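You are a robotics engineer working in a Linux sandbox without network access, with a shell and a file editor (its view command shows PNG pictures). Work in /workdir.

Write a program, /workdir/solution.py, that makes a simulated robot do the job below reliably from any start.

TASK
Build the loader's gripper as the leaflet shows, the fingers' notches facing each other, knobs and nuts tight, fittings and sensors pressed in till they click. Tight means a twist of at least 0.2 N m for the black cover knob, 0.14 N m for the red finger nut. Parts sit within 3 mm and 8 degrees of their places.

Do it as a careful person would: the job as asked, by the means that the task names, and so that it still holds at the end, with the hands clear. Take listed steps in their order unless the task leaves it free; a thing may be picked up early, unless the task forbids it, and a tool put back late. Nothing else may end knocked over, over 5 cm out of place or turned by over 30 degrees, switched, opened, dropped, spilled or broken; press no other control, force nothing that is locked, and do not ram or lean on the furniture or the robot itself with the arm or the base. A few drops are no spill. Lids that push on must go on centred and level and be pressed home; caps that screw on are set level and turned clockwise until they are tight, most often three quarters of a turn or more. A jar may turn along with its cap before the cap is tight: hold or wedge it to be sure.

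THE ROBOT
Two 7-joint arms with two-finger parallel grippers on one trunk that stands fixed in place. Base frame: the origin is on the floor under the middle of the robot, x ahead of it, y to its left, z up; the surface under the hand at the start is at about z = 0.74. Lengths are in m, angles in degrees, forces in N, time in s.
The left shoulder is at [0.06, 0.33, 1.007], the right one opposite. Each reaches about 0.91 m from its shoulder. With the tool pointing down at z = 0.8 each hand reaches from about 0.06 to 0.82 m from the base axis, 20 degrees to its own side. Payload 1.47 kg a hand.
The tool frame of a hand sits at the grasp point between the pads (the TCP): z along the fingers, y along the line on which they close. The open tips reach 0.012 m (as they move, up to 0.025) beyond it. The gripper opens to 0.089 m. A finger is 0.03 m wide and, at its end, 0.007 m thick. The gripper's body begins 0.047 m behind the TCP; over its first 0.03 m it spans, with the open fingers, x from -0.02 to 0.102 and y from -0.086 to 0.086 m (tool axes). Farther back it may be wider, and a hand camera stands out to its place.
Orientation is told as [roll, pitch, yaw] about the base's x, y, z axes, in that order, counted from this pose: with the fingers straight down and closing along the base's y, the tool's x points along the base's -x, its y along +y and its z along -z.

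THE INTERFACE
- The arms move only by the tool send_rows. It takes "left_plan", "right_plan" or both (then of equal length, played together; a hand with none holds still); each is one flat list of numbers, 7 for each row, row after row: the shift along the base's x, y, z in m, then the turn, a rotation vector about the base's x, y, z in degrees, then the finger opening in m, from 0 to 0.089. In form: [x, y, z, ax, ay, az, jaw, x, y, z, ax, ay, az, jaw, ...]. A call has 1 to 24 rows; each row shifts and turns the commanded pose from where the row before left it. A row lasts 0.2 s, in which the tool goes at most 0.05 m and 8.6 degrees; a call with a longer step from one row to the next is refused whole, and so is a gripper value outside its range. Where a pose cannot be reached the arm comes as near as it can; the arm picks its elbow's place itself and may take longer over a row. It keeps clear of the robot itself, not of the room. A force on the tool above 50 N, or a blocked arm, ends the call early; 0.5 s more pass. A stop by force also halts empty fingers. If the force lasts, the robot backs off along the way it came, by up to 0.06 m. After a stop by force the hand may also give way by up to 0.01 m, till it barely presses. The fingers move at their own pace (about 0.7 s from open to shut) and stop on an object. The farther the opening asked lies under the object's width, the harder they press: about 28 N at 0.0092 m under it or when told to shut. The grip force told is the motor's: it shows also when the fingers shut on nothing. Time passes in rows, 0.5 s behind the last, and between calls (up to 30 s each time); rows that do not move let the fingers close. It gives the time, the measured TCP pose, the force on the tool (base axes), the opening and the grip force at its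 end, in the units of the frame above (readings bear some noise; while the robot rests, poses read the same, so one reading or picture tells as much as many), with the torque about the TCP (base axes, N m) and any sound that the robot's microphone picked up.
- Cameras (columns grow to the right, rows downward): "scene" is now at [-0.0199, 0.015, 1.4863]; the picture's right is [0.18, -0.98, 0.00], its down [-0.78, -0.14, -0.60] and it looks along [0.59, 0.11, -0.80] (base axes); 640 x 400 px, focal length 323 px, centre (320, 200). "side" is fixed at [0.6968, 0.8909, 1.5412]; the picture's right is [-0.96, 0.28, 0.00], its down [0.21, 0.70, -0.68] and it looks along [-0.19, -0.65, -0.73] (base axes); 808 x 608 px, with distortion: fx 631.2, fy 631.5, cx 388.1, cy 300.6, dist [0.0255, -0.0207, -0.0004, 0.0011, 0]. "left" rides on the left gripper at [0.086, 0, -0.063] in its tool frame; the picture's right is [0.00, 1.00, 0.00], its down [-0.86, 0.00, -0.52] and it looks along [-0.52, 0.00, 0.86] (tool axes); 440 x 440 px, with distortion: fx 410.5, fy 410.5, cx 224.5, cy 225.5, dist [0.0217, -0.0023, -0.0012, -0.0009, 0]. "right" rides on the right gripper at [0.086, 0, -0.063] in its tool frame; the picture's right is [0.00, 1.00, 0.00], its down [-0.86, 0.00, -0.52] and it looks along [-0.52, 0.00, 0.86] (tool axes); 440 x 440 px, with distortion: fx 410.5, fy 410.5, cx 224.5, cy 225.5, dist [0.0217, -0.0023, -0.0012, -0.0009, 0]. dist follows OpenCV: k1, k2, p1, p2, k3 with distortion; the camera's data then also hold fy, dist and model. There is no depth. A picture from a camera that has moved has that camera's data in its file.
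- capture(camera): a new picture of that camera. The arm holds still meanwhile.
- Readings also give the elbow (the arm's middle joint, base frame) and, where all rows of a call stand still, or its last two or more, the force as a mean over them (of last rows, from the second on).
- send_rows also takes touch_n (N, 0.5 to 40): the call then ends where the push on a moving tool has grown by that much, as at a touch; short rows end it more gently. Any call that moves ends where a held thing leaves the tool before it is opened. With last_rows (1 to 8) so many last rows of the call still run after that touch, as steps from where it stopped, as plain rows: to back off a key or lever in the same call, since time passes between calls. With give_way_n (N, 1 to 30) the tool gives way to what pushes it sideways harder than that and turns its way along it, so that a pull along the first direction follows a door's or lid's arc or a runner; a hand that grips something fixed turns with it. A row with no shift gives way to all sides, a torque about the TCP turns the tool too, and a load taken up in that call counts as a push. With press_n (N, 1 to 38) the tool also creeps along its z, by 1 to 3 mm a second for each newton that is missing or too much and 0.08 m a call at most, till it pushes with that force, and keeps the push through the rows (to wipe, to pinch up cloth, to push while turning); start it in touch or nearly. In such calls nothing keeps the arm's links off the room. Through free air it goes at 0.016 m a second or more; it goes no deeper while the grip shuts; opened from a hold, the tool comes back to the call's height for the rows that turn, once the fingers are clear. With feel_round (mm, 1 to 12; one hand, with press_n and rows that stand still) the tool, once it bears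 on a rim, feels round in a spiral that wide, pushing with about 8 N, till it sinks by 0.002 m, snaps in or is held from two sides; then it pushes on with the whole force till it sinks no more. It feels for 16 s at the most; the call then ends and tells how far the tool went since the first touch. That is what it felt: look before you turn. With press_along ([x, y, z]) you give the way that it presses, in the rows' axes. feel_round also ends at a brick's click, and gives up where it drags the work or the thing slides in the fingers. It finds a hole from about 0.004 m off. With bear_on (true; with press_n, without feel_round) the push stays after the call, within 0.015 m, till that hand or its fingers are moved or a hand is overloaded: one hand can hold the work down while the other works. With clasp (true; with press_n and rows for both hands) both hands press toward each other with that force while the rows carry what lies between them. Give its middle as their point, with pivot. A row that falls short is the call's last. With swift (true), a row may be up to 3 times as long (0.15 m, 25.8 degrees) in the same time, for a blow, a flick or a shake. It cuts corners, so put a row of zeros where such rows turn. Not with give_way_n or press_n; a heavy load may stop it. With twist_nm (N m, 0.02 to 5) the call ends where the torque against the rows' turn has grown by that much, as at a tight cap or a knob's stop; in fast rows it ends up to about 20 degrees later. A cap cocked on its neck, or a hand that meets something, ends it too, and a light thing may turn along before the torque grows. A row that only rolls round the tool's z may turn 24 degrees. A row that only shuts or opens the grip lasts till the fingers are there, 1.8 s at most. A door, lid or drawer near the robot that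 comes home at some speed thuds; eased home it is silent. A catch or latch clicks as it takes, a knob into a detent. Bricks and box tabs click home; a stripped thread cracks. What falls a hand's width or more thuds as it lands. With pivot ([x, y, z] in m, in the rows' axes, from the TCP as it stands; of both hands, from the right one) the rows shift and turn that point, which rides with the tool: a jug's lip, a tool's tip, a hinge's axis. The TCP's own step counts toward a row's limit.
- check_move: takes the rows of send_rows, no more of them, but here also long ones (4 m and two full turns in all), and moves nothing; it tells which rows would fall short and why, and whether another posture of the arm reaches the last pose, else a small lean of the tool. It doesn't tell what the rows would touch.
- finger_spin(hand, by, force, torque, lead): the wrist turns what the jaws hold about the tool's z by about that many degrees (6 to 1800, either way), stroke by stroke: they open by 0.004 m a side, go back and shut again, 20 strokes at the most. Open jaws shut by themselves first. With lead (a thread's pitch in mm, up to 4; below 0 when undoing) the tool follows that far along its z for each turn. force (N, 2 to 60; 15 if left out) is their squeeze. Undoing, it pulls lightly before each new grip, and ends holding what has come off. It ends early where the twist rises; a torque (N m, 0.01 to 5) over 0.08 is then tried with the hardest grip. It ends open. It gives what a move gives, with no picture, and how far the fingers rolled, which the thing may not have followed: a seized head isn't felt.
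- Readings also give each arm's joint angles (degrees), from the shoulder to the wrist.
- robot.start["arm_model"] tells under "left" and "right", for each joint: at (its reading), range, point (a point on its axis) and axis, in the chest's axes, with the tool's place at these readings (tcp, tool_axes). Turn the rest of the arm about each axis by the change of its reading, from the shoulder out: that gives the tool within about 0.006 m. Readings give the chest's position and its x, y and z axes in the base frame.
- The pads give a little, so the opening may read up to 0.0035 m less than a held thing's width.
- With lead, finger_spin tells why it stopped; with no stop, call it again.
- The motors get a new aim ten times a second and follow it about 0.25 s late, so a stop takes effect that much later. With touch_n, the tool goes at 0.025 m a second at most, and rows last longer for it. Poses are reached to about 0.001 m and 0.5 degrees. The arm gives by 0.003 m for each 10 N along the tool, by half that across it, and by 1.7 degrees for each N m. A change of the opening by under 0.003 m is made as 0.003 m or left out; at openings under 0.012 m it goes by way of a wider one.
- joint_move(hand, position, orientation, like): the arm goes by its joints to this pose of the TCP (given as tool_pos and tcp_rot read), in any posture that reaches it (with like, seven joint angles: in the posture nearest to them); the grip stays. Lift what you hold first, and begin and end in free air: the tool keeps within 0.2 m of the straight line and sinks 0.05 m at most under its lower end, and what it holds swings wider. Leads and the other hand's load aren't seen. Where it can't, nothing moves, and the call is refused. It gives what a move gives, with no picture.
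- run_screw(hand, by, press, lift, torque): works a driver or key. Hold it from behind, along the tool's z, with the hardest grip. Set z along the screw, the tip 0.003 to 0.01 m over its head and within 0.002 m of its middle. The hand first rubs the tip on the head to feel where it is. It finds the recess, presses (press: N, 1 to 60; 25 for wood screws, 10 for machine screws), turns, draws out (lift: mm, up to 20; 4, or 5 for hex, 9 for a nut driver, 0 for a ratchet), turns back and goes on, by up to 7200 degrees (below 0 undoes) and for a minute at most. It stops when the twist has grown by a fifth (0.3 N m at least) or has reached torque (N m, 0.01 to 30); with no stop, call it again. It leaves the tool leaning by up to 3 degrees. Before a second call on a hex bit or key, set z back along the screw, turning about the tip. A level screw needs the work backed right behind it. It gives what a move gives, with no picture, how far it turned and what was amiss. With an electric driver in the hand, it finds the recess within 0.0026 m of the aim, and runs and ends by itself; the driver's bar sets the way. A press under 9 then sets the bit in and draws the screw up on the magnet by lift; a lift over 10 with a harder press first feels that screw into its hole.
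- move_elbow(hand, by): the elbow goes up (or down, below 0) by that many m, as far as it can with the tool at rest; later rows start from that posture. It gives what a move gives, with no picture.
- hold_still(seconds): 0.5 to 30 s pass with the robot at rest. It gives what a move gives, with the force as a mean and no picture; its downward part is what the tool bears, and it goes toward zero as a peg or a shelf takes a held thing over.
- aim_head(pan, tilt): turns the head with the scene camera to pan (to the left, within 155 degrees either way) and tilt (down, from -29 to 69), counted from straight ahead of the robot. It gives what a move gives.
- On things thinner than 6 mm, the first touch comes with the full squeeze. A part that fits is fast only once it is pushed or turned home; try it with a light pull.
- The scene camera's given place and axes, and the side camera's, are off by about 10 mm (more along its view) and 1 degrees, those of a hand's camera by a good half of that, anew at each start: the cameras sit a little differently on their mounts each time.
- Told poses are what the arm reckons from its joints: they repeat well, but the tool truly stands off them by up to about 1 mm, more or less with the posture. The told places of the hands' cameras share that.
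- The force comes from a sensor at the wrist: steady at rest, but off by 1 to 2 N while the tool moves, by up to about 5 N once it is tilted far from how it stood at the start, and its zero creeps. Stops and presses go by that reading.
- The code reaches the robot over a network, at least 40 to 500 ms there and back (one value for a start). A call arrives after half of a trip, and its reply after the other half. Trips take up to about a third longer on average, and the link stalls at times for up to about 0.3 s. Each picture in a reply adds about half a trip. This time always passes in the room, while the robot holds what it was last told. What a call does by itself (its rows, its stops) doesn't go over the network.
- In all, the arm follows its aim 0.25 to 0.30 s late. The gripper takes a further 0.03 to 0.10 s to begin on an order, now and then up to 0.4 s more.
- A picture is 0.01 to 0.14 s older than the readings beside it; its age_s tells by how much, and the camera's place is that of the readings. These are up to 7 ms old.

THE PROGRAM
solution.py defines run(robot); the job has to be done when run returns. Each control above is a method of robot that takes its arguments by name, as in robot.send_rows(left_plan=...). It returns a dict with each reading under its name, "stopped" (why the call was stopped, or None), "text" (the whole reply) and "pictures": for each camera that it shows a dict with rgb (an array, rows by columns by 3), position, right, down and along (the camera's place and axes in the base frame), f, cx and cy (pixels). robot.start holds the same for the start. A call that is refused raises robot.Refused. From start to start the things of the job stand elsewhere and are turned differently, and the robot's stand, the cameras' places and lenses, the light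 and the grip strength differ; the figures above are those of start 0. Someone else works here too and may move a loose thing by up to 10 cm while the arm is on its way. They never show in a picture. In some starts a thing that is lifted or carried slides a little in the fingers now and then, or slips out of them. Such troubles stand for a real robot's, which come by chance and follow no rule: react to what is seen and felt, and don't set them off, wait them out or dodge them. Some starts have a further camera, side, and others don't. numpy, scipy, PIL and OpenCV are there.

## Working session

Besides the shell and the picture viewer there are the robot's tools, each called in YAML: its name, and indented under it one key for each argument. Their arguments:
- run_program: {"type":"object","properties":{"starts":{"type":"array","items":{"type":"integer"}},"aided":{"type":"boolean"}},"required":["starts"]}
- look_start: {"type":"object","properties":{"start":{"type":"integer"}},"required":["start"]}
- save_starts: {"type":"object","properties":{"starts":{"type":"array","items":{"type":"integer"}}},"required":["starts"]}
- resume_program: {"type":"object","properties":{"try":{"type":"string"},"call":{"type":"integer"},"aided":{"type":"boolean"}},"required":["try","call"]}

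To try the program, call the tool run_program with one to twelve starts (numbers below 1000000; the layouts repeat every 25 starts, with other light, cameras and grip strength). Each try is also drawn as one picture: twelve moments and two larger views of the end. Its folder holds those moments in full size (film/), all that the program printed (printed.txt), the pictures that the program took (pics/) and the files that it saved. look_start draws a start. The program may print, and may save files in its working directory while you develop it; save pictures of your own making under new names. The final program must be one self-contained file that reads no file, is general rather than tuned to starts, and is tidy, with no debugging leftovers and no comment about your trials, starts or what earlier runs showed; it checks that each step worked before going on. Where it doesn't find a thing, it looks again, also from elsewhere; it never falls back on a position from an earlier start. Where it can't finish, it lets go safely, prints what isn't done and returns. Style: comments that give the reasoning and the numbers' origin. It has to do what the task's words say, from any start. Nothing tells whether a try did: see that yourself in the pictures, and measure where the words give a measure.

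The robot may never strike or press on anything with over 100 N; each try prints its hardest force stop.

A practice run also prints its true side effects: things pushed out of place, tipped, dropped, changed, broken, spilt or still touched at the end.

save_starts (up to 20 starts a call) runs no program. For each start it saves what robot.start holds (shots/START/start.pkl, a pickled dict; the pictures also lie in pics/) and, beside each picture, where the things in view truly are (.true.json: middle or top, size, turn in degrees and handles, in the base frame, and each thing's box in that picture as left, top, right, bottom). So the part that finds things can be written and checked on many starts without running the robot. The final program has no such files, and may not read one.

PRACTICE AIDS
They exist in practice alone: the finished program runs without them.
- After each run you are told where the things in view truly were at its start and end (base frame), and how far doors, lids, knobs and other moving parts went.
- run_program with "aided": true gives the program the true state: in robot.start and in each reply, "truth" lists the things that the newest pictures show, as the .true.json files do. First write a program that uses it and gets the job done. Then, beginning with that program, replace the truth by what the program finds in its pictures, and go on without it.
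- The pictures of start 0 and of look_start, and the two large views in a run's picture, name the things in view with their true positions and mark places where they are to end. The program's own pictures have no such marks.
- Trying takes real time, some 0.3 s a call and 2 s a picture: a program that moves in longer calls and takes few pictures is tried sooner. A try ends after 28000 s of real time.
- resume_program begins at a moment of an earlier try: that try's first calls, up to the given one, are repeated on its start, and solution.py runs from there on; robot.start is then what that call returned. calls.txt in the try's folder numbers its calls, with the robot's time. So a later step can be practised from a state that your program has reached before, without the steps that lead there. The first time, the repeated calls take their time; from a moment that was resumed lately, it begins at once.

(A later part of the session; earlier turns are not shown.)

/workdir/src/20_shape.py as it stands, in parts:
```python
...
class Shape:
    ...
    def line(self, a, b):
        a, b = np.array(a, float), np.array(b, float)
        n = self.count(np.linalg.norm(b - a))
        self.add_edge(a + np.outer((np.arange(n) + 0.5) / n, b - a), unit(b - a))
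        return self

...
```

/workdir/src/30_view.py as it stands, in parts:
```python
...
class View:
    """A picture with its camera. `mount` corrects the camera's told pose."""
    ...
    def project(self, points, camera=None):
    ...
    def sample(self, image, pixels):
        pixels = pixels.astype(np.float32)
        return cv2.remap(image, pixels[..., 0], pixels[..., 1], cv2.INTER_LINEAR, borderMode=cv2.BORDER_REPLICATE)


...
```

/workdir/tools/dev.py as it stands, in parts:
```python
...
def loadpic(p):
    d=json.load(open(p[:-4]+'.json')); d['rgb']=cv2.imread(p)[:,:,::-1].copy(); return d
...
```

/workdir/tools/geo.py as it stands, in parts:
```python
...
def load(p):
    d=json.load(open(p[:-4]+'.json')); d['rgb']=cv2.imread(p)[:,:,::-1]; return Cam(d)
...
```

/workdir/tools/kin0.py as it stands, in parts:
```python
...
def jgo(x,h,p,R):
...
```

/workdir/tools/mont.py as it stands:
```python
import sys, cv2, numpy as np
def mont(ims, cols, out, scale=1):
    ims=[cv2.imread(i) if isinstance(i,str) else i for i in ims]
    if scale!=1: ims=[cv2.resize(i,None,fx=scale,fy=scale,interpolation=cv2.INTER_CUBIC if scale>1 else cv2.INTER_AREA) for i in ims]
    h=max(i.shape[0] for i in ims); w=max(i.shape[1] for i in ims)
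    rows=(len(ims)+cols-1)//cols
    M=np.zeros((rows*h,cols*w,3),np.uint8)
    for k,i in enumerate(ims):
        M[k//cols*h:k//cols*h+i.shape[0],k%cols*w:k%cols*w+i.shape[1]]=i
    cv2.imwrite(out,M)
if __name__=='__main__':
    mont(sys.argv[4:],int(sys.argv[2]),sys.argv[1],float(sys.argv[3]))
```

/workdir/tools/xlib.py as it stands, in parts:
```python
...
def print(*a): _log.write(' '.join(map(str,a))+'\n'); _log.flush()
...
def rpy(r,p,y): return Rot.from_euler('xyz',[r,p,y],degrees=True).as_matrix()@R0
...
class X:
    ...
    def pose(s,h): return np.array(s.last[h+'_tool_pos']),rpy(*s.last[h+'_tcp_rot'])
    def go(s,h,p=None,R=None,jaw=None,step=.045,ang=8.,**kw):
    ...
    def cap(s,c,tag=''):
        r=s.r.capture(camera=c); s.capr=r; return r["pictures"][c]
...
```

run_program:
  starts: [0]

```text
start 0: the program ran to its end; ended at 48 s after 41 calls; force stops 0; side effects: none; picture: runs/006_start0/film.png
truly, at the start (base frame, m): brass pinion middle [0.397, 0.164, 0.754], turned -151.0 degrees; slotted cover middle [0.666, 0.477, 0.757], turned -81.0 degrees; rack slide middle [0.422, 0.56, 0.767], turned 14.0 degrees; blue riser block middle [0.708, 0.131, 0.746], turned 164.0 degrees; notched finger middle [0.432, 0.309, 0.747], turned 8.0 degrees; rack slide middle [0.554, 0.594, 0.767], turned -180.0 degrees; blue riser block middle [0.842, -0.212, 0.746], turned -115.0 degrees; notched finger middle [0.551, -0.307, 0.747], turned -112.0 degrees; black cover knob middle [0.413, 0.458, 0.748], turned -86.0 degrees; red finger nut middle [0.365, -0.057, 0.748], turned 44.0 degrees; brass air fitting middle [0.695, 0.313, 0.748], turned 27.0 degrees; orange jaw sensor middle [0.467, 0.173, 0.748], turned 57.0 degrees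; black cover knob middle [0.383, 0.226, 0.748], turned -36.0 degrees; red finger nut middle [0.547, -0.16, 0.748], turned 23.0 degrees; brass air fitting middle [0.757, 0.082, 0.748], turned -164.0 degrees; orange jaw sensor middle [0.591, -0.047, 0.748], turned -92.0 degrees
truly, at the end (base frame, m): brass pinion middle [0.397, 0.164, 0.754], turned -151.0 degrees; slotted cover middle [0.666, 0.477, 0.757], turned -81.0 degrees; rack slide middle [0.422, 0.56, 0.767], turned 14.0 degrees; blue riser block middle [0.708, 0.131, 0.746], turned 164.0 degrees; notched finger middle [0.432, 0.309, 0.747], turned 8.0 degrees; rack slide middle [0.554, 0.594, 0.767], turned -180.0 degrees; blue riser block middle [0.842, -0.212, 0.746], turned -115.0 degrees; notched finger middle [0.551, -0.307, 0.747], turned -112.0 degrees; black cover knob middle [0.413, 0.458, 0.748], turned -86.0 degrees; red finger nut middle [0.365, -0.057, 0.748], turned 44.0 degrees; brass air fitting middle [0.695, 0.313, 0.748], turned 27.0 degrees; orange jaw sensor middle [0.467, 0.173, 0.748], turned 57.0 degrees; black cover knob middle [0.383, 0.226, 0.748], turned -36.0 degrees; red finger nut middle [0.547, -0.16, 0.748], turned 23.0 degrees; brass air fitting middle [0.757, 0.082, 0.748], turned -164.0 degrees; orange jaw sensor middle [0.591, -0.047, 0.748], turned -92.0 degrees
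```

```bash
cd /workdir; ls runs/006_start0 runs/006_start0/pics/*.png | tr '\n' ' '; grep -v "^right go" runs/006_start0/log.txt | head -18 | cut -c1-200
```

```text
runs/006_start0/pics/000_left.png runs/006_start0/pics/000_right.png runs/006_start0/pics/000_scene.png runs/006_start0/pics/000_side.png runs/006_start0/pics/004_right.png runs/006_start0/pics/011_left.png runs/006_start0/pics/012_right.png runs/006_start0/pics/017_left.png runs/006_start0/pics/018_right.png runs/006_start0/pics/023_left.png runs/006_start0/pics/024_right.png runs/006_start0/pics/028_left.png runs/006_start0/pics/029_right.png runs/006_start0/pics/034_left.png runs/006_start0/pics/039_left.png runs/006_start0/pics/043_left.png runs/006_start0/pics/048_left.png  runs/006_start0: calls.txt film film.png log.txt pics printed.txt solution.py left jm [0.4  0.45 1.  ] err [-0.3  0.6  0.3] [-0.2 -0.1  0.2] t 3.2 [-19. -22.   0. 133.  -0.  69. -19.] [-18.3, -22.4, -1.1, 133.5, -0.3, 68.8, -19.0] None
right jm [0.599 0.13  0.976] err [0.4 0.5 0.4] [-0.   0.1 -0.1] t 7.8 [42. 34. -0. 74. -9. 53. 27.] [42.1, 34.4, 0.5, 74.0, -9.7, 53.5, 27.1] None
noik [0.6213 0.1122 0.8953] [  0.   0. 140.] 0.003086460441797949
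noik [0.6    0.1991 0.9638] [  0.   0. -90.] 0.04981597765192161
noik [0.6151 0.1387 0.8782] [   0.    0. -150.] 0.011716275694644443
right jm [ 0.45 -0.05  0.95] err [0.  0.6 0.1] [ 0.2 -0.1  0. ] t 11.2 [ 36.   3.  -0. 116.  -0.  61.  36.] [36.5, 2.9, -0.8, 116.5, 0.1, 60.4, 35.6] None
[-0.     -0.4675 -0.884 ]
[ 0.     -1.      0.0023]
left jm [0.45  0.212 1.08 ] err [ 0.  -0.   0.1] [-0.  -0.2  0.1] t 13.9 [-13. -13.  -0. 127.  57.  88.  63.] [-15.4, -12.9, 2.0, 126.6, 57.0, 88.6, 62.8] None
0.0887 [0.4502, -0.0503, 0.9501] [0.4, -0.3, -180.0]
0.05 [0.4501, -0.0504, 0.9501] [-0.2, 0.1, -180.0]
0.0248 [0.4501, -0.0504, 0.9501] [-0.2, 0.1, -180.0]
0.0 [0.4489, -0.0496, 0.9502] [0.3, 0.2, -180.0]
0.0887 [0.4502, -0.05, 0.9498] [-0.1, 0.1, 90.2]
0.0495 [0.4501, -0.0496, 0.9498] [0.0, -0.4, 89.7]
0.0248 [0.4502, -0.0501, 0.9497] [-0.1, 0.1, 90.2]
0.0 [0.4502, -0.0501, 0.9497] [-0.1, 0.1, 90.2]
t: 47.9
```

```bash
cd /workdir; cat > /tmp/t.py <<'E'
exec(open('/workdir/tools/dev.py').read())
_,_,M=pickle.load(open('/tmp/body.pkl','rb'))
out=[]
for n in (11,28,34,39,43,48):
    v=View(loadpic('runs/006_start0/pics/%03d_left.png'%n),M)
    k=2.2;a,b=np.meshgrid(np.arange(-130*k,130*k)/k,np.arange(-35*k,275*k)/k)
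    P=np.stack([.45+a*MM,-.05+0*a,.95+b*MM],-1); im=v.sample(np.clip(v.tone*1.15,0,255).astype(np.uint8),v.project(P))[::-1,:,::-1].copy()
    H=im.shape[0]
    for g in range(-120,280,20):
        if g<130: cv2.line(im,(int((g+130)*k),0),(int((g+130)*k),H),(0,200,255) if g else (0,0,255),1) if g%40==0 else None; cv2.putText(im,str(g),(int((g+130)*k)-8,H-3),0,.35,(255,0,0))
        if g>-35: cv2.line(im,(0,H-int((g+35)*k)),(999,H-int((g+35)*k)),(0,200,255) if g else (0,0,255),1) if g%40==0 else None; cv2.putText(im,str(g),(0,H-int((g+35)*k)+4),0,.4,(255,0,0))
    out.append(im)
mont(out,3,'v/a.png')
mont([np.sqrt(cv2.imread('runs/006_start0/pics/%03d_right.png'%n)[250:]*255.).astype(np.uint8) for n in (12,18,24,29)],2,'v/b.png',1.5)
E
python3 /tmp/t.py
```

```text
(no output)
```

View /workdir/v/a.png

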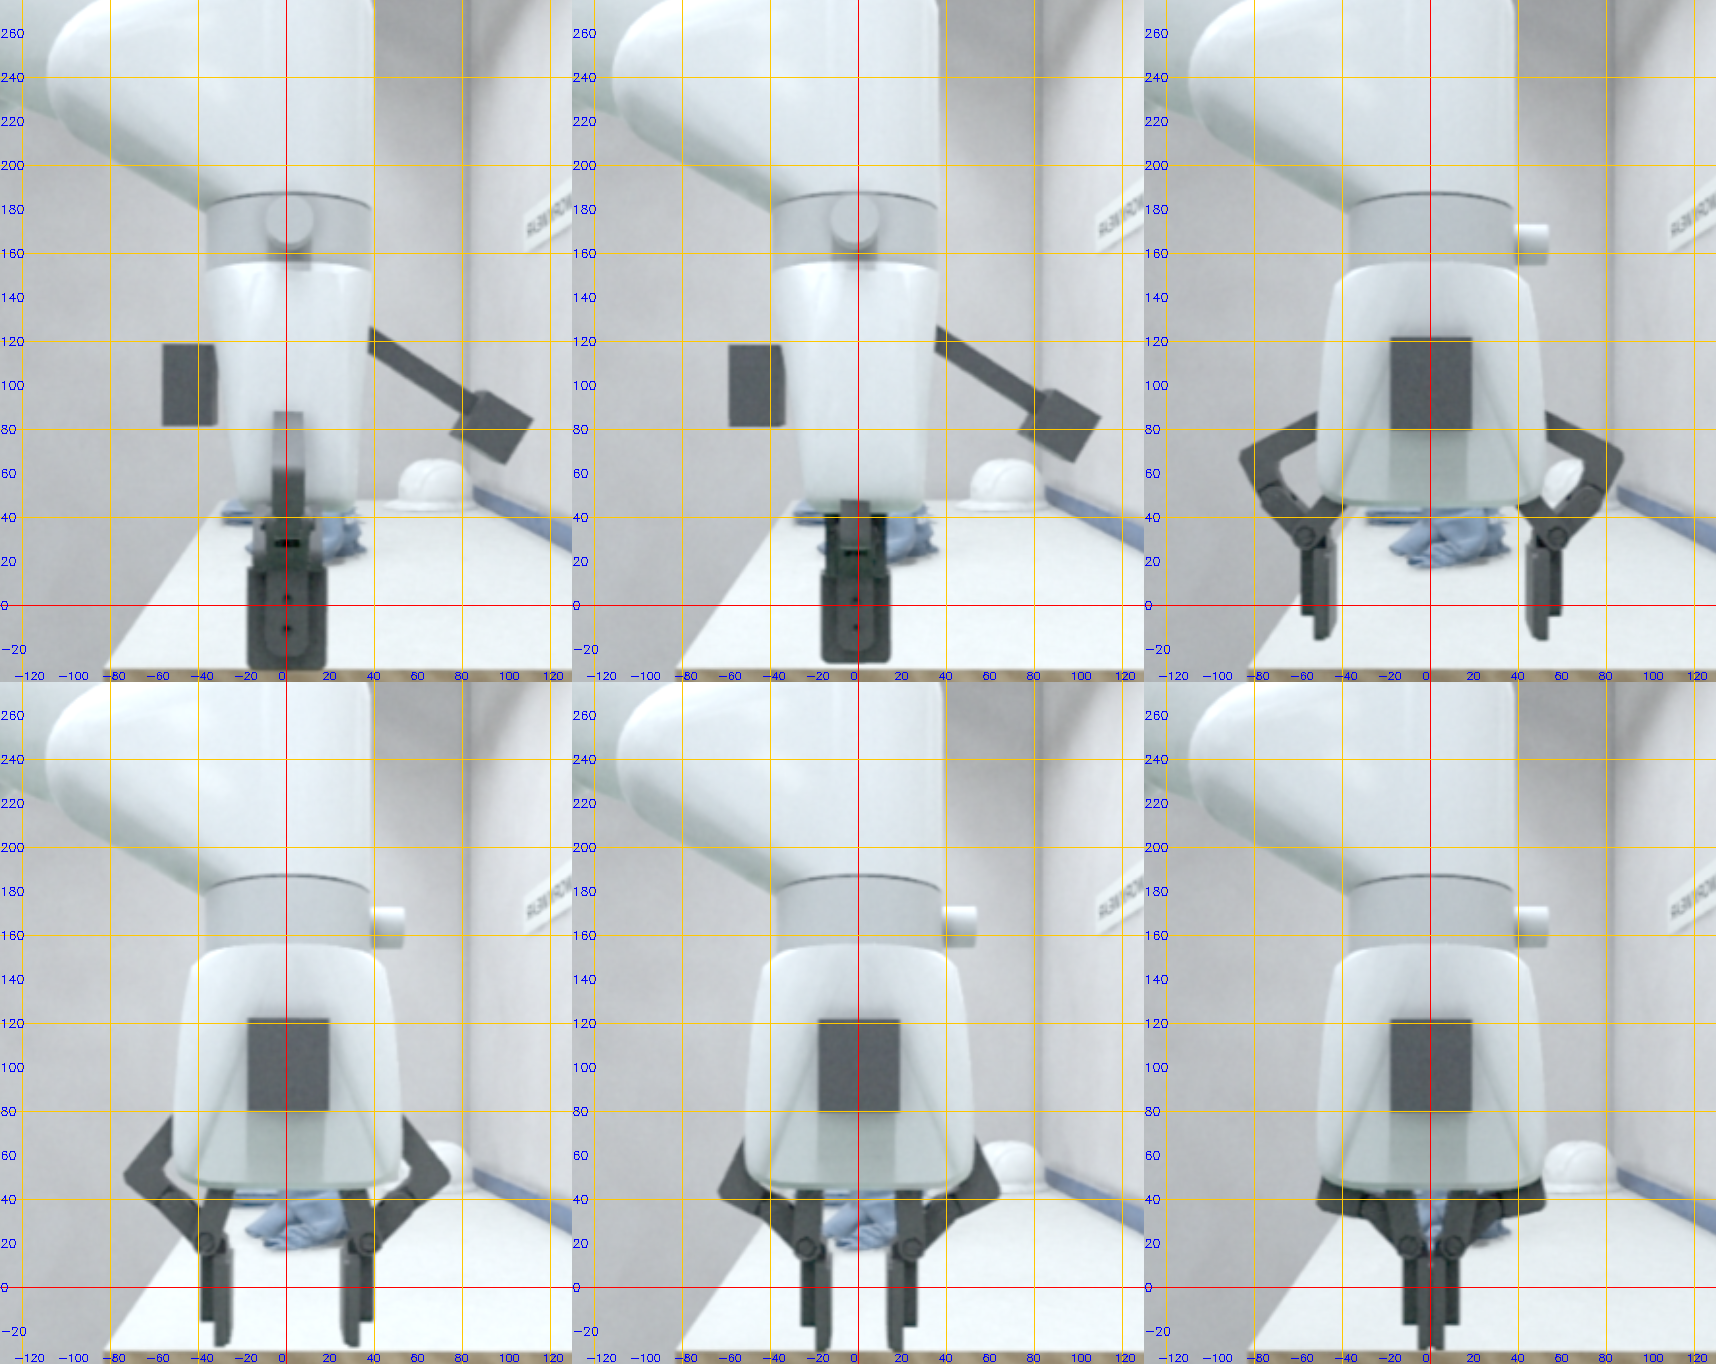

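View /workdir/v/b.png

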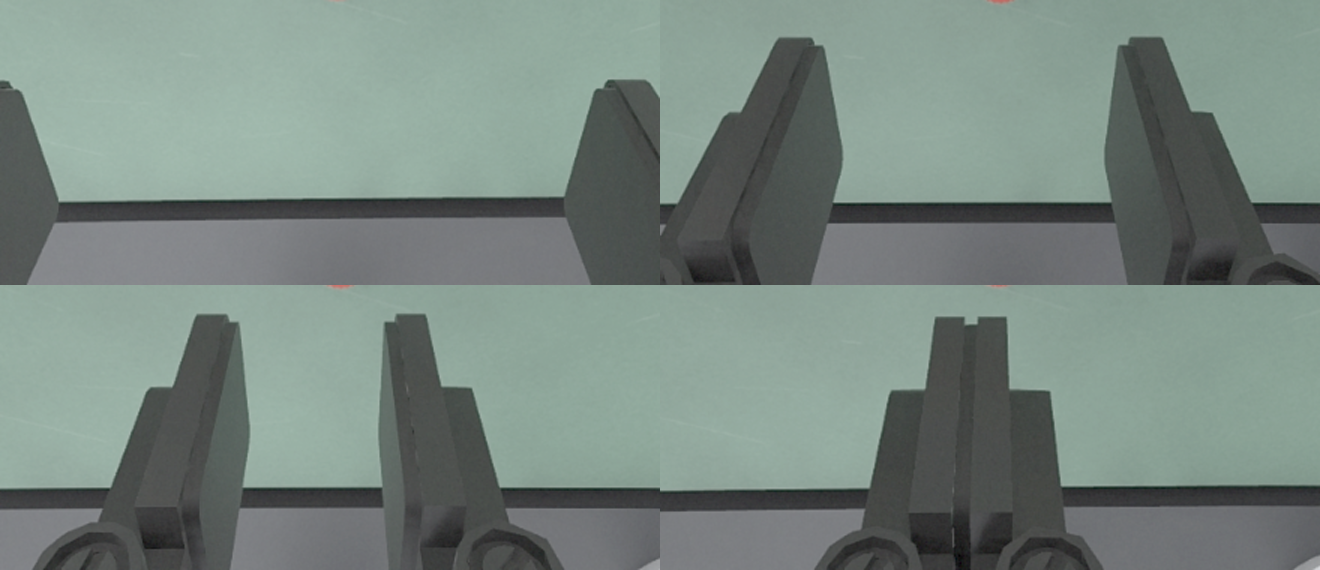

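```bash
cd /workdir; cat > tools/e4.py <<'E'
def rows(x,h,d,n=1,rv=(0,0,0),show=True,**kw):
    x.last=x.r.send_rows(**{h+'_plan':[float(v) for v in [*np.array(d)/1000,*rv,x.jaw[h]]]*n},**kw)
    if show: rep(x,h,(d,n,rv,kw))
def rep(x,h,tag=''):
    L=x.last; known=('left_','right_','chest','head','t:','left joints','right joints')
    print(tag,'->',(np.array(L[h+'_tool_pos'])*1000).round(1),L[h+'_tcp_rot'],'F',L[h+'_contact_force'],'M',L[h+'_moment'],L[h+'_gripper_width'],L[h+'_finger_force'],'t',L['t'],L['stopped'],[l for l in L['text'].split('\n') if not l.startswith(known)])
def run(robot):
    x=X(robot); h='left'
    jgo(x,'right',[.4,-.4,1.0],rpy(0,0,180))
    R=rpy(0,0,180)
    jgo(x,h,[.46,.25,.88],R); x.jaw[h]=.02
    x.go(h,[.46,.25,.80],R); rep(x,h)
    for i in range(2): rows(x,h,(0,0,0))
    for i in range(6): rows(x,h,(.3,0,0))
    for i in range(4): rows(x,h,(0,-.5,0))
    for i in range(4): rows(x,h,(0,0,0),rv=(0,0,.3))
    for i in range(4): rows(x,h,(0,0,-5),2)
    rows(x,h,(0,0,15))
    rows(x,h,(0,0,-2),12,touch_n=3)
    rows(x,h,(0,0,0),2)
    rows(x,h,(0,0,-1),1)
    rows(x,h,(0,0,-1),1)
    rows(x,h,(0,0,10),2)
    # knob
    x.jaw[h]=.045
    x.go(h,[.383,.2258,.83],R); x.go(h,[.383,.2258,.7705],R); x.jaw[h]=0; rows(x,h,(0,0,0)); x.cap(h); rows(x,h,(0,0,20),5); x.cap(h)
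    x.go(h,[.620,.248,.86],R); x.go(h,[.620,.248,.838],R); x.go(h,[.620,.248,.838],R); x.cap(h)
    rows(x,h,(0,0,-1.5),15,touch_n=4); x.cap(h)
    for i in range(3):
        x.last=robot.finger_spin(hand=h,by=720,torque=.3,lead=1.25); rep(x,h,'spin'); x.cap(h)
    print(list(x.last))
    x.jaw[h]=.045; rows(x,h,(0,0,0)); rows(x,h,(0,0,20),4); x.cap(h)
    # sensor, tilted pick
    c=np.array([.4726,.181,.7485]); a=np.array([np.cos(np.radians(57)),np.sin(np.radians(57)),0])
    R=rpy(0,0,57+180); x.jaw[h]=.035; jgo(x,h,[*(c-a*.012)[:2],.88],R); x.go(h,[*(c-a*.012)[:2],.7675],R); x.jaw[h]=0; rows(x,h,(0,0,0)); rows(x,h,(0,0,20),2)
    R=rpy(0,0,150); x.go(h,[.47,.05,.80],R); x.go(h,[.47,.05,.768],R); x.jaw[h]=.035; rows(x,h,(0,0,0)); rows(x,h,(0,0,20),5); x.cap(h)
    a=np.array([np.cos(np.radians(-30)),np.sin(np.radians(-30)),0]); c=np.array([.47,.05,.7485])+a*.012
    R=rpy(0,60,150); corner=c-a*.012; corner[2]=.7415; p=corner-R@np.array([-.015,0,.025])
    jgo(x,h,p+[0,0,.12],R); x.go(h,p+[0,0,.03],R); x.cap(h); x.go(h,p,R,touch_n=5); rep(x,h); x.jaw[h]=0; rows(x,h,(0,0,0)); x.cap(h); p1,R1=x.pose(h); loc=R1.T@(c-p1); rows(x,h,(0,0,20),7); x.cap(h)
    R=rpy(0,-30,0); p=np.array([.570,.070,.770+.012+.005])-R@loc
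    jgo(x,h,p+[0,0,.09],R); x.go(h,p,R); x.go(h,p,R); x.cap(h); x.cap('side')
    rows(x,h,(0,0,-1),20,touch_n=4); x.cap(h)
    for i in range(8): rows(x,h,(0,0,-1),2,touch_n=15)
    x.cap(h)
E
cat tools/xlib.py tools/kin0.py tools/e4.py > solution.py
```

```text
(no output)
```

run_program:
  starts: [0]

```text
start 0: the program ran to its end; ended at 249 s after 83 calls; force stops 0; side effects: lg sensor0 is still touched; picture: runs/007_start0/film.png
truly, at the start (base frame, m): brass pinion middle [0.397, 0.164, 0.754], turned -151.0 degrees; slotted cover middle [0.666, 0.477, 0.757], turned -81.0 degrees; rack slide middle [0.422, 0.56, 0.767], turned 14.0 degrees; blue riser block middle [0.708, 0.131, 0.746], turned 164.0 degrees; notched finger middle [0.432, 0.309, 0.747], turned 8.0 degrees; rack slide middle [0.554, 0.594, 0.767], turned -180.0 degrees; blue riser block middle [0.842, -0.212, 0.746], turned -115.0 degrees; notched finger middle [0.551, -0.307, 0.747], turned -112.0 degrees; black cover knob middle [0.413, 0.458, 0.748], turned -86.0 degrees; red finger nut middle [0.365, -0.057, 0.748], turned 44.0 degrees; brass air fitting middle [0.695, 0.313, 0.748], turned 27.0 degrees; orange jaw sensor middle [0.467, 0.173, 0.748], turned 57.0 degrees; black cover knob middle [0.383, 0.226, 0.748], turned -36.0 degrees; red finger nut middle [0.547, -0.16, 0.748], turned 23.0 degrees; brass air fitting middle [0.757, 0.082, 0.748], turned -164.0 degrees; orange jaw sensor middle [0.591, -0.047, 0.748], turned -92.0 degrees
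truly, at the end (base frame, m): brass pinion middle [0.397, 0.164, 0.754], turned -151.0 degrees; slotted cover middle [0.666, 0.477, 0.757], turned -81.0 degrees; rack slide middle [0.422, 0.56, 0.767], turned 14.0 degrees; blue riser block middle [0.708, 0.131, 0.746], turned 164.0 degrees; notched finger middle [0.432, 0.309, 0.747], turned 8.0 degrees; rack slide middle [0.554, 0.594, 0.767], turned -180.0 degrees; blue riser block middle [0.842, -0.212, 0.746], turned -115.0 degrees; notched finger middle [0.551, -0.307, 0.747], turned -112.0 degrees; black cover knob middle [0.413, 0.458, 0.748], turned -86.0 degrees; red finger nut middle [0.365, -0.057, 0.748], turned 44.0 degrees; brass air fitting middle [0.695, 0.313, 0.748], turned 27.0 degrees; orange jaw sensor middle [0.57, 0.07, 0.781], turned -149.0 degrees; black cover knob middle [0.62, 0.248, 0.802], turned -32.0 degrees; red finger nut middle [0.547, -0.16, 0.748], turned 23.0 degrees; brass air fitting middle [0.757, 0.082, 0.748], turned -164.0 degrees; orange jaw sensor middle [0.591, -0.047, 0.748], turned -92.0 degrees
```

```bash
cd /workdir; grep -v "^left go\| jm " runs/007_start0/log.txt | sed 's/None \[\]//; s/, /,/g' | cut -c1-420
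```

```text
 -> [460.  249.4 800.8] [-0.1,0.0,179.9] F [-0.1,-0.7,-0.6] M [0.09,-0.03,0.0] 0.0205 0.0 t 8.8 
((0,0,0),1,(0,0,0),{}) -> [459.9 249.4 800.9] [-0.1,0.1,179.9] F [0.0,-0.4,-0.4] M [0.07,0.01,0.0] 0.0205 0.0 t 9.9 
((0,0,0),1,(0,0,0),{}) -> [459.9 249.4 800.8] [-0.1,0.1,179.9] F [0.0,-0.4,-0.3] M [0.06,0.0,0.01] 0.0205 0.0 t 11.0 
((0.3,0,0),1,(0,0,0),{}) -> [461.  249.7 800.9] [-0.1,0.1,179.9] F [-0.1,-0.4,-0.5] M [0.06,-0.02,0.0] 0.0205 0.2 t 12.1 
((0.3,0,0),1,(0,0,0),{}) -> [460.9 249.7 800.8] [-0.1,0.1,179.9] F [-0.1,-0.4,-0.5] M [0.05,-0.02,0.0] 0.0205 0.1 t 13.2 
((0.3,0,0),1,(0,0,0),{}) -> [460.9 249.7 800.8] [-0.1,0.1,179.9] F [-0.1,-0.4,-0.5] M [0.06,-0.02,0.0] 0.0205 0.0 t 14.3 
((0.3,0,0),1,(0,0,0),{}) -> [462.  249.9 801. ] [-0.1,0.1,179.9] F [-0.5,-0.4,-0.3] M [0.06,-0.08,0.0] 0.0205 0.1 t 15.3 
((0.3,0,0),1,(0,0,0),{}) -> [461.8 249.9 800.9] [-0.1,0.1,179.9] F [-0.4,-0.3,-0.4] M [0.05,-0.07,0.01] 0.0205 0.1 t 16.4 
((0.3,0,0),1,(0,0,0),{}) -> [461.8 249.8 800.9] [-0.1,0.1,179.9] F [-0.5,-0.4,-0.2] M [0.06,-0.07,0.0] 0.0205 0.0 t 17.5 
((0,-0.5,0),1,(0,0,0),{}) -> [462.1 248.8 801. ] [-0.1,0.2,179.9] F [-0.2,-0.4,-0.3] M [0.06,-0.03,0.0] 0.0205 0.0 t 18.5 
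((0,-0.5,0),1,(0,0,0),{}) -> [462.  248.8 800.9] [-0.1,0.1,179.9] F [-0.3,-0.3,-0.3] M [0.05,-0.03,-0.01] 0.0205 0.2 t 19.5 
((0,-0.5,0),1,(0,0,0),{}) -> [462.1 248.1 801.1] [-0.1,0.2,179.9] F [-0.3,-0.4,-0.4] M [0.06,-0.05,0.01] 0.0205 0.1 t 20.5 
((0,-0.5,0),1,(0,0,0),{}) -> [462.1 247.8 801. ] [-0.1,0.1,179.9] F [-0.1,-0.1,-0.5] M [0.01,-0.03,0.0] 0.0205 0.1 t 21.5 
((0,0,0),1,(0,0,0.3),{}) -> [462.1 247.8 801. ] [-0.1,0.1,-179.6] F [0.0,0.0,-0.4] M [0.0,-0.01,0.01] 0.0205 0.1 t 22.5 
((0,0,0),1,(0,0,0.3),{}) -> [462.1 247.8 801. ] [-0.1,0.1,-179.6] F [-0.1,0.0,-0.4] M [-0.01,0.0,0.0] 0.0205 0.1 t 23.6 
((0,0,0),1,(0,0,0.3),{}) -> [462.1 247.8 801. ] [-0.1,0.1,-179.1] F [-0.3,0.0,-0.4] M [0.0,-0.04,0.0] 0.0205 0.0 t 24.6 
((0,0,0),1,(0,0,0.3),{}) -> [462.1 247.8 801. ] [-0.1,0.1,-179.1] F [-0.2,0.0,-0.4] M [-0.01,-0.03,0.0] 0.0205 0.1 t 25.6 
((0,0,-5),2,(0,0,0),{}) -> [461.9 248.  790.7] [-0.1,0.0,-178.6] F [0.1,-0.4,-0.3] M [0.06,0.01,0.0] 0.0205 0.0 t 26.8 
((0,0,-5),2,(0,0,0),{}) -> [462.4 247.9 780.2] [-0.1,0.0,-178.6] F [0.1,-0.3,-0.4] M [0.05,0.02,0.0] 0.0205 0.1 t 28.2 
((0,0,-5),2,(0,0,0),{}) -> [461.9 247.5 770.7] [-0.1,0.0,-178.6] F [0.1,-0.4,-0.4] M [0.05,0.02,-0.01] 0.0205 0.2 t 29.4 
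((0,0,-5),2,(0,0,0),{}) -> [462.5 247.3 765.2] [-0.1,0.1,-178.6] F [-4.1,0.8,9.9] M [0.03,0.15,0.0] 0.0205 0.6 t 30.7 
((0,0,15),1,(0,0,0),{}) -> [462.2 247.5 776.2] [-0.1,0.1,-178.6] F [0.0,0.1,-0.5] M [-0.02,0.01,-0.01] 0.0205 0.1 t 31.7 
((0,0,-2),12,(0,0,0),{'touch_n': 3}) -> [462.3 247.2 765.2] [-0.1,0.1,-178.6] F [0.0,-0.2,0.0] M [0.01,-0.03,0.01] 0.0205 0.1 t 34.0 stopped in row 7 (left hand): the force on the tool changed by as much as was asked; the commanded pose now lies on the row's line,as far along as the tool got ["stopped in row 7 (left hand): the force on the tool changed by as much as was asked; the commanded pose now lies on the row's
((0,0,0),2,(0,0,0),{}) -> [462.2 247.3 765.2] [-0.1,0.1,-178.6] F [-0.1,-0.2,-0.1] M [0.02,-0.01,0.0] 0.0205 0.0 t 35.2 
((0,0,-1),1,(0,0,0),{}) -> [462.3 247.3 765.2] [0.0,0.0,-178.6] F [-0.9,0.1,2.3] M [0.0,0.02,0.0] 0.0205 0.0 t 36.2 
((0,0,-1),1,(0,0,0),{}) -> [462.3 247.3 765.2] [0.0,0.0,-178.6] F [-2.2,0.5,5.0] M [0.01,0.04,0.0] 0.0205 0.1 t 37.2 
((0,0,10),2,(0,0,0),{}) -> [461.7 247.6 783.4] [-0.1,0.1,-178.6] F [0.2,-0.1,-0.2] M [0.01,0.01,-0.02] 0.0205 0.1 t 38.4 
((0,0,0),1,(0,0,0),{}) -> [383.2 225.8 771.3] [0.0,-0.1,179.9] F [-0.1,0.0,-0.2] M [-0.01,-0.01,0.0] 0.0267 28.5 t 42.6 
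((0,0,20),5,(0,0,0),{}) -> [382.6 226.2 871.2] [0.0,-0.2,179.9] F [0.0,-0.2,-0.3] M [0.05,0.0,0.0] 0.0267 27.4 t 44.8 
((0,0,-1.5),15,(0,0,0),{'touch_n': 4}) -> [620.5 247.8 832.9] [0.1,-0.1,-179.6] F [0.6,-0.3,0.2] M [-0.02,0.02,-0.01] 0.0265 28.0 t 52.0 stopped in row 6 (left hand): the force on the tool changed by as much as was asked; the commanded pose now lies on the row's line,as far along as the tool got ["stopped in row 6 (left hand): the force on the tool changed by as much as was asked; the commanded pose now lies on the r
spin -> [619.8 247.7 830.9] [0.6,0.4,0.0] F [0.0,-0.1,0.0] M [0.01,0.0,0.0] 0.0408 0.1 t 93.5 None ['fingers rolled: 720.0','strokes: 5']
spin -> [620.9 247.9 829.4] [0.2,0.0,-0.4] F [0.0,-0.2,-0.2] M [0.03,-0.01,0.0] 0.0408 0.1 t 143.6 None ['fingers rolled: 720.0','strokes: 5']
spin -> [620.1 248.  827.1] [-0.3,-0.7,-0.6] F [-0.1,-0.1,-0.2] M [0.01,-0.01,0.0] 0.0405 0.1 t 193.9 None ['fingers rolled: 720.0','strokes: 5']
['stopped','text','t','left_tool_pos','left_tcp_rot','left_contact_force','left_mean force','left_moment','left_gripper_width','left_finger_force','left_joint angles','left_elbow','right_tool_pos','right_tcp_rot','right_contact_force','right_mean force','right_moment','right_gripper_width','right_finger_force','right_joint angles','right_elbow','chest position','chest axes','head pan,tilt','fingers rolled','strokes',
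((0,0,0),1,(0,0,0),{}) -> [620.1 248.  827.1] [-0.3,-0.7,-0.6] F [0.0,-0.1,-0.2] M [0.01,0.01,0.0] 0.0445 0.0 t 195.6 
((0,0,20),4,(0,0,0),{}) -> [620.  248.8 907.1] [-0.3,-0.7,-0.6] F [0.1,-0.3,-0.4] M [0.06,0.02,0.0] 0.0445 0.1 t 197.2 
((0,0,0),1,(0,0,0),{}) -> [466.  170.6 767.1] [-0.1,0.1,-123.2] F [-0.1,-0.1,-0.3] M [0.01,0.0,0.0] 0.0168 27.9 t 206.2 
((0,0,20),2,(0,0,0),{}) -> [465.5 170.2 807.1] [-0.1,0.1,-123.2] F [-0.2,-0.1,-0.8] M [0.02,-0.04,0.0] 0.0168 27.8 t 207.4 
((0,0,0),1,(0,0,0),{}) -> [469.4  49.9 767. ] [0.0,-0.2,150.3] F [-0.2,-0.1,-0.3] M [0.03,-0.03,0.0] 0.0345 0.0 t 212.7 
((0,0,20),5,(0,0,0),{}) -> [469.5  50.3 867.8] [0.0,0.0,150.2] F [-0.3,0.2,-0.7] M [-0.02,-0.04,-0.01] 0.0345 0.0 t 214.5 
 -> [457.7  57.2 767. ] [-0.6,59.8,149.8] F [-0.5,-0.3,-0.3] M [0.0,-0.07,0.06] 0.0345 0.1 t 221.7 
((0,0,0),1,(0,0,0),{}) -> [457.6  57.1 767.3] [-0.5,59.9,149.8] F [-0.6,-0.4,0.1] M [-0.01,-0.05,0.06] 0.0168 28.0 t 223.2 
((0,0,20),7,(0,0,0),{}) -> [456.9  56.9 906.7] [-0.6,59.8,149.7] F [-0.3,-0.3,-0.8] M [-0.02,-0.08,0.04] 0.0168 27.6 t 225.9 
refused it found no way there; nothing moved
((0,0,-1),20,(0,0,0),{'touch_n': 4}) -> [551.3  69.7 798.3] [-0.3,-29.7,0.2] F [-0.1,0.0,0.2] M [0.06,-0.04,0.04] 0.0168 28.4 t 238.2 stopped in row 19 (left hand): the force on the tool changed by as much as was asked; the commanded pose now lies on the row's line,as far along as the tool got ["stopped in row 19 (left hand): the force on the tool changed by as much as was asked; the commanded pose now lies on the ro
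((0,0,-1),2,(0,0,0),{'touch_n': 15}) -> [551.3  69.7 798.2] [-0.2,-29.8,0.2] F [-1.5,0.9,4.2] M [0.1,0.0,0.06] 0.0168 28.3 t 239.8 
((0,0,-1),2,(0,0,0),{'touch_n': 15}) -> [551.2  69.6 798.2] [-0.1,-29.9,0.2] F [-3.2,2.3,8.4] M [0.1,0.04,0.06] 0.0168 27.7 t 241.1 
((0,0,-1),2,(0,0,0),{'touch_n': 15}) -> [551.1  69.6 798.2] [-0.1,-30.0,0.1] F [-4.5,3.4,12.3] M [0.13,0.08,0.04] 0.0168 28.2 t 242.4 
((0,0,-1),2,(0,0,0),{'touch_n': 15}) -> [551.1  69.6 798.1] [-0.1,-30.1,0.1] F [-6.1,4.5,16.4] M [0.16,0.11,0.05] 0.0168 28.5 t 243.6 
((0,0,-1),2,(0,0,0),{'touch_n': 15}) -> [551.1  69.5 798.1] [0.0,-30.1,0.1] F [-7.6,5.7,20.2] M [0.18,0.14,0.06] 0.0168 28.0 t 244.9 
((0,0,-1),2,(0,0,0),{'touch_n': 15}) -> [551.   69.5 798.1] [0.0,-30.2,0.1] F [-9.1,6.9,24.3] M [0.21,0.17,0.03] 0.0168 28.3 t 246.1 
((0,0,-1),2,(0,0,0),{'touch_n': 15}) -> [551.   69.5 798.1] [0.0,-30.3,0.1] F [-10.4,7.9,27.9] M [0.23,0.19,0.03] 0.0168 26.9 t 247.4 
((0,0,-1),2,(0,0,0),{'touch_n': 15}) -> [551.   69.5 798.1] [0.0,-30.3,0.1] F [-11.9,9.0,31.9] M [0.24,0.23,0.04] 0.0168 27.8 t 248.7 
```

```bash
cd /workdir; ls -la --time-style=full-iso runs/007_start0 | head; ls runs/007_start0/pics/*.png | xargs -n1 basename | tr '\n' ' '; F=($(ls runs/007_start0/pics/*_left.png | tail -n +2)); python3 tools/mont.py v/a.png 5 0.8 ${F[@]}; grep "^left go" runs/007_start0/log.txt | tail -9 | cut -c1-190
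```

```text
total 1380
drwxr-xr-x 4 agent agent    4096 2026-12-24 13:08:47.183308969 +0000 .
drwxr-xr-x 7 agent agent    4096 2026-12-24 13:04:33.575298272 +0000 ..
-rw-r--r-- 1 agent agent    1644 1970-01-01 00:00:00.000000000 +0000 calls.txt
drwxr-xr-x 2 agent agent    4096 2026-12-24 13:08:47.171308969 +0000 film
-rw-r--r-- 1 agent agent 1368345 1970-01-01 00:00:00.000000000 +0000 film.png
-rw-r--r-- 1 agent agent   11002 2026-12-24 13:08:26.581289524 +0000 log.txt
drwxr-xr-x 2 agent agent    4096 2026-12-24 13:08:27.498260270 +0000 pics
-rw-r--r-- 1 agent agent       0 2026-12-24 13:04:34.012274368 +0000 printed.txt
-rw-r--r-- 1 agent agent    6746 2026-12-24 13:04:33.580007278 +0000 solution.py
000_left.png 000_right.png 000_scene.png 000_side.png 040_left.png 042_left.png 047_left.png 049_left.png 052_left.png 055_left.png 058_left.png 061_left.png 071_left.png 075_left.png 078_left.png 080_left.png 085_left.png 086_side.png 088_left.png 098_left.png left go [0.62  0.248 0.838] err [ 0.4 -0.5 -0.2] [ 0.1 -0.3 -0.1] t 48.5 [9.1, 26.4, -0.8, 103.8, 0.3, 49.5, 8.1] []
left go [0.62  0.248 0.838] err [-0.3  0.6  0.1] [-0.   0.2  0.5] t 49.7 [9.0, 26.6, -0.9, 103.4, 0.6, 50.2, 8.4] []
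left go [0.4661 0.1709 0.7675] err [ 0.1357 -0.436  -0.4   ] [ 0.1  0.2 -0.2] t 204.8 [11.1, 15.4, 10.0, 135.8, -5.5, 29.3, 82.3] []
left go [0.47 0.05 0.8 ] err [0.9 0.2 1. ] [0.1 0.2 0.2] t 210.4 [10.6, 21.2, 24.2, 121.5, -13.3, 40.0, 13.8] []
left go [0.47  0.05  0.768] err [-0.4 -0.6 -0.7] [0.1 0.2 0.3] t 211.4 [12.2, 25.4, 22.2, 122.0, -16.2, 35.5, 16.1] []
left go [0.4577 0.0571 0.797 ] err [0.6548 0.1247 0.0096] [-0.2 -0.1  0.2] t 219.3 [37.8, 38.2, 1.0, 152.9, 8.4, -71.3, 1.2] []
left go [0.4577 0.0571 0.767 ] err [-0.0452  0.1247  0.0096] [0.4 0.  0.3] t 221.7 [37.9, 45.2, 1.0, 149.6, 8.5, -74.6, 1.4] []
left go [0.5512 0.0699 0.8133] err [ 0.3541 -0.7622 -0.7212] [ 0.3 -0.  -0. ] t 231.5 [-11.7, 27.2, 42.6, 123.4, -80.4, 29.8, -86.2] []
left go [0.5512 0.0699 0.8133] err [-0.3459 -0.5622  0.7788] [ 0.2 -0.   0. ] t 232.6 [-11.9, 26.9, 42.7, 123.6, -80.1, 29.6, -86.3] []
```

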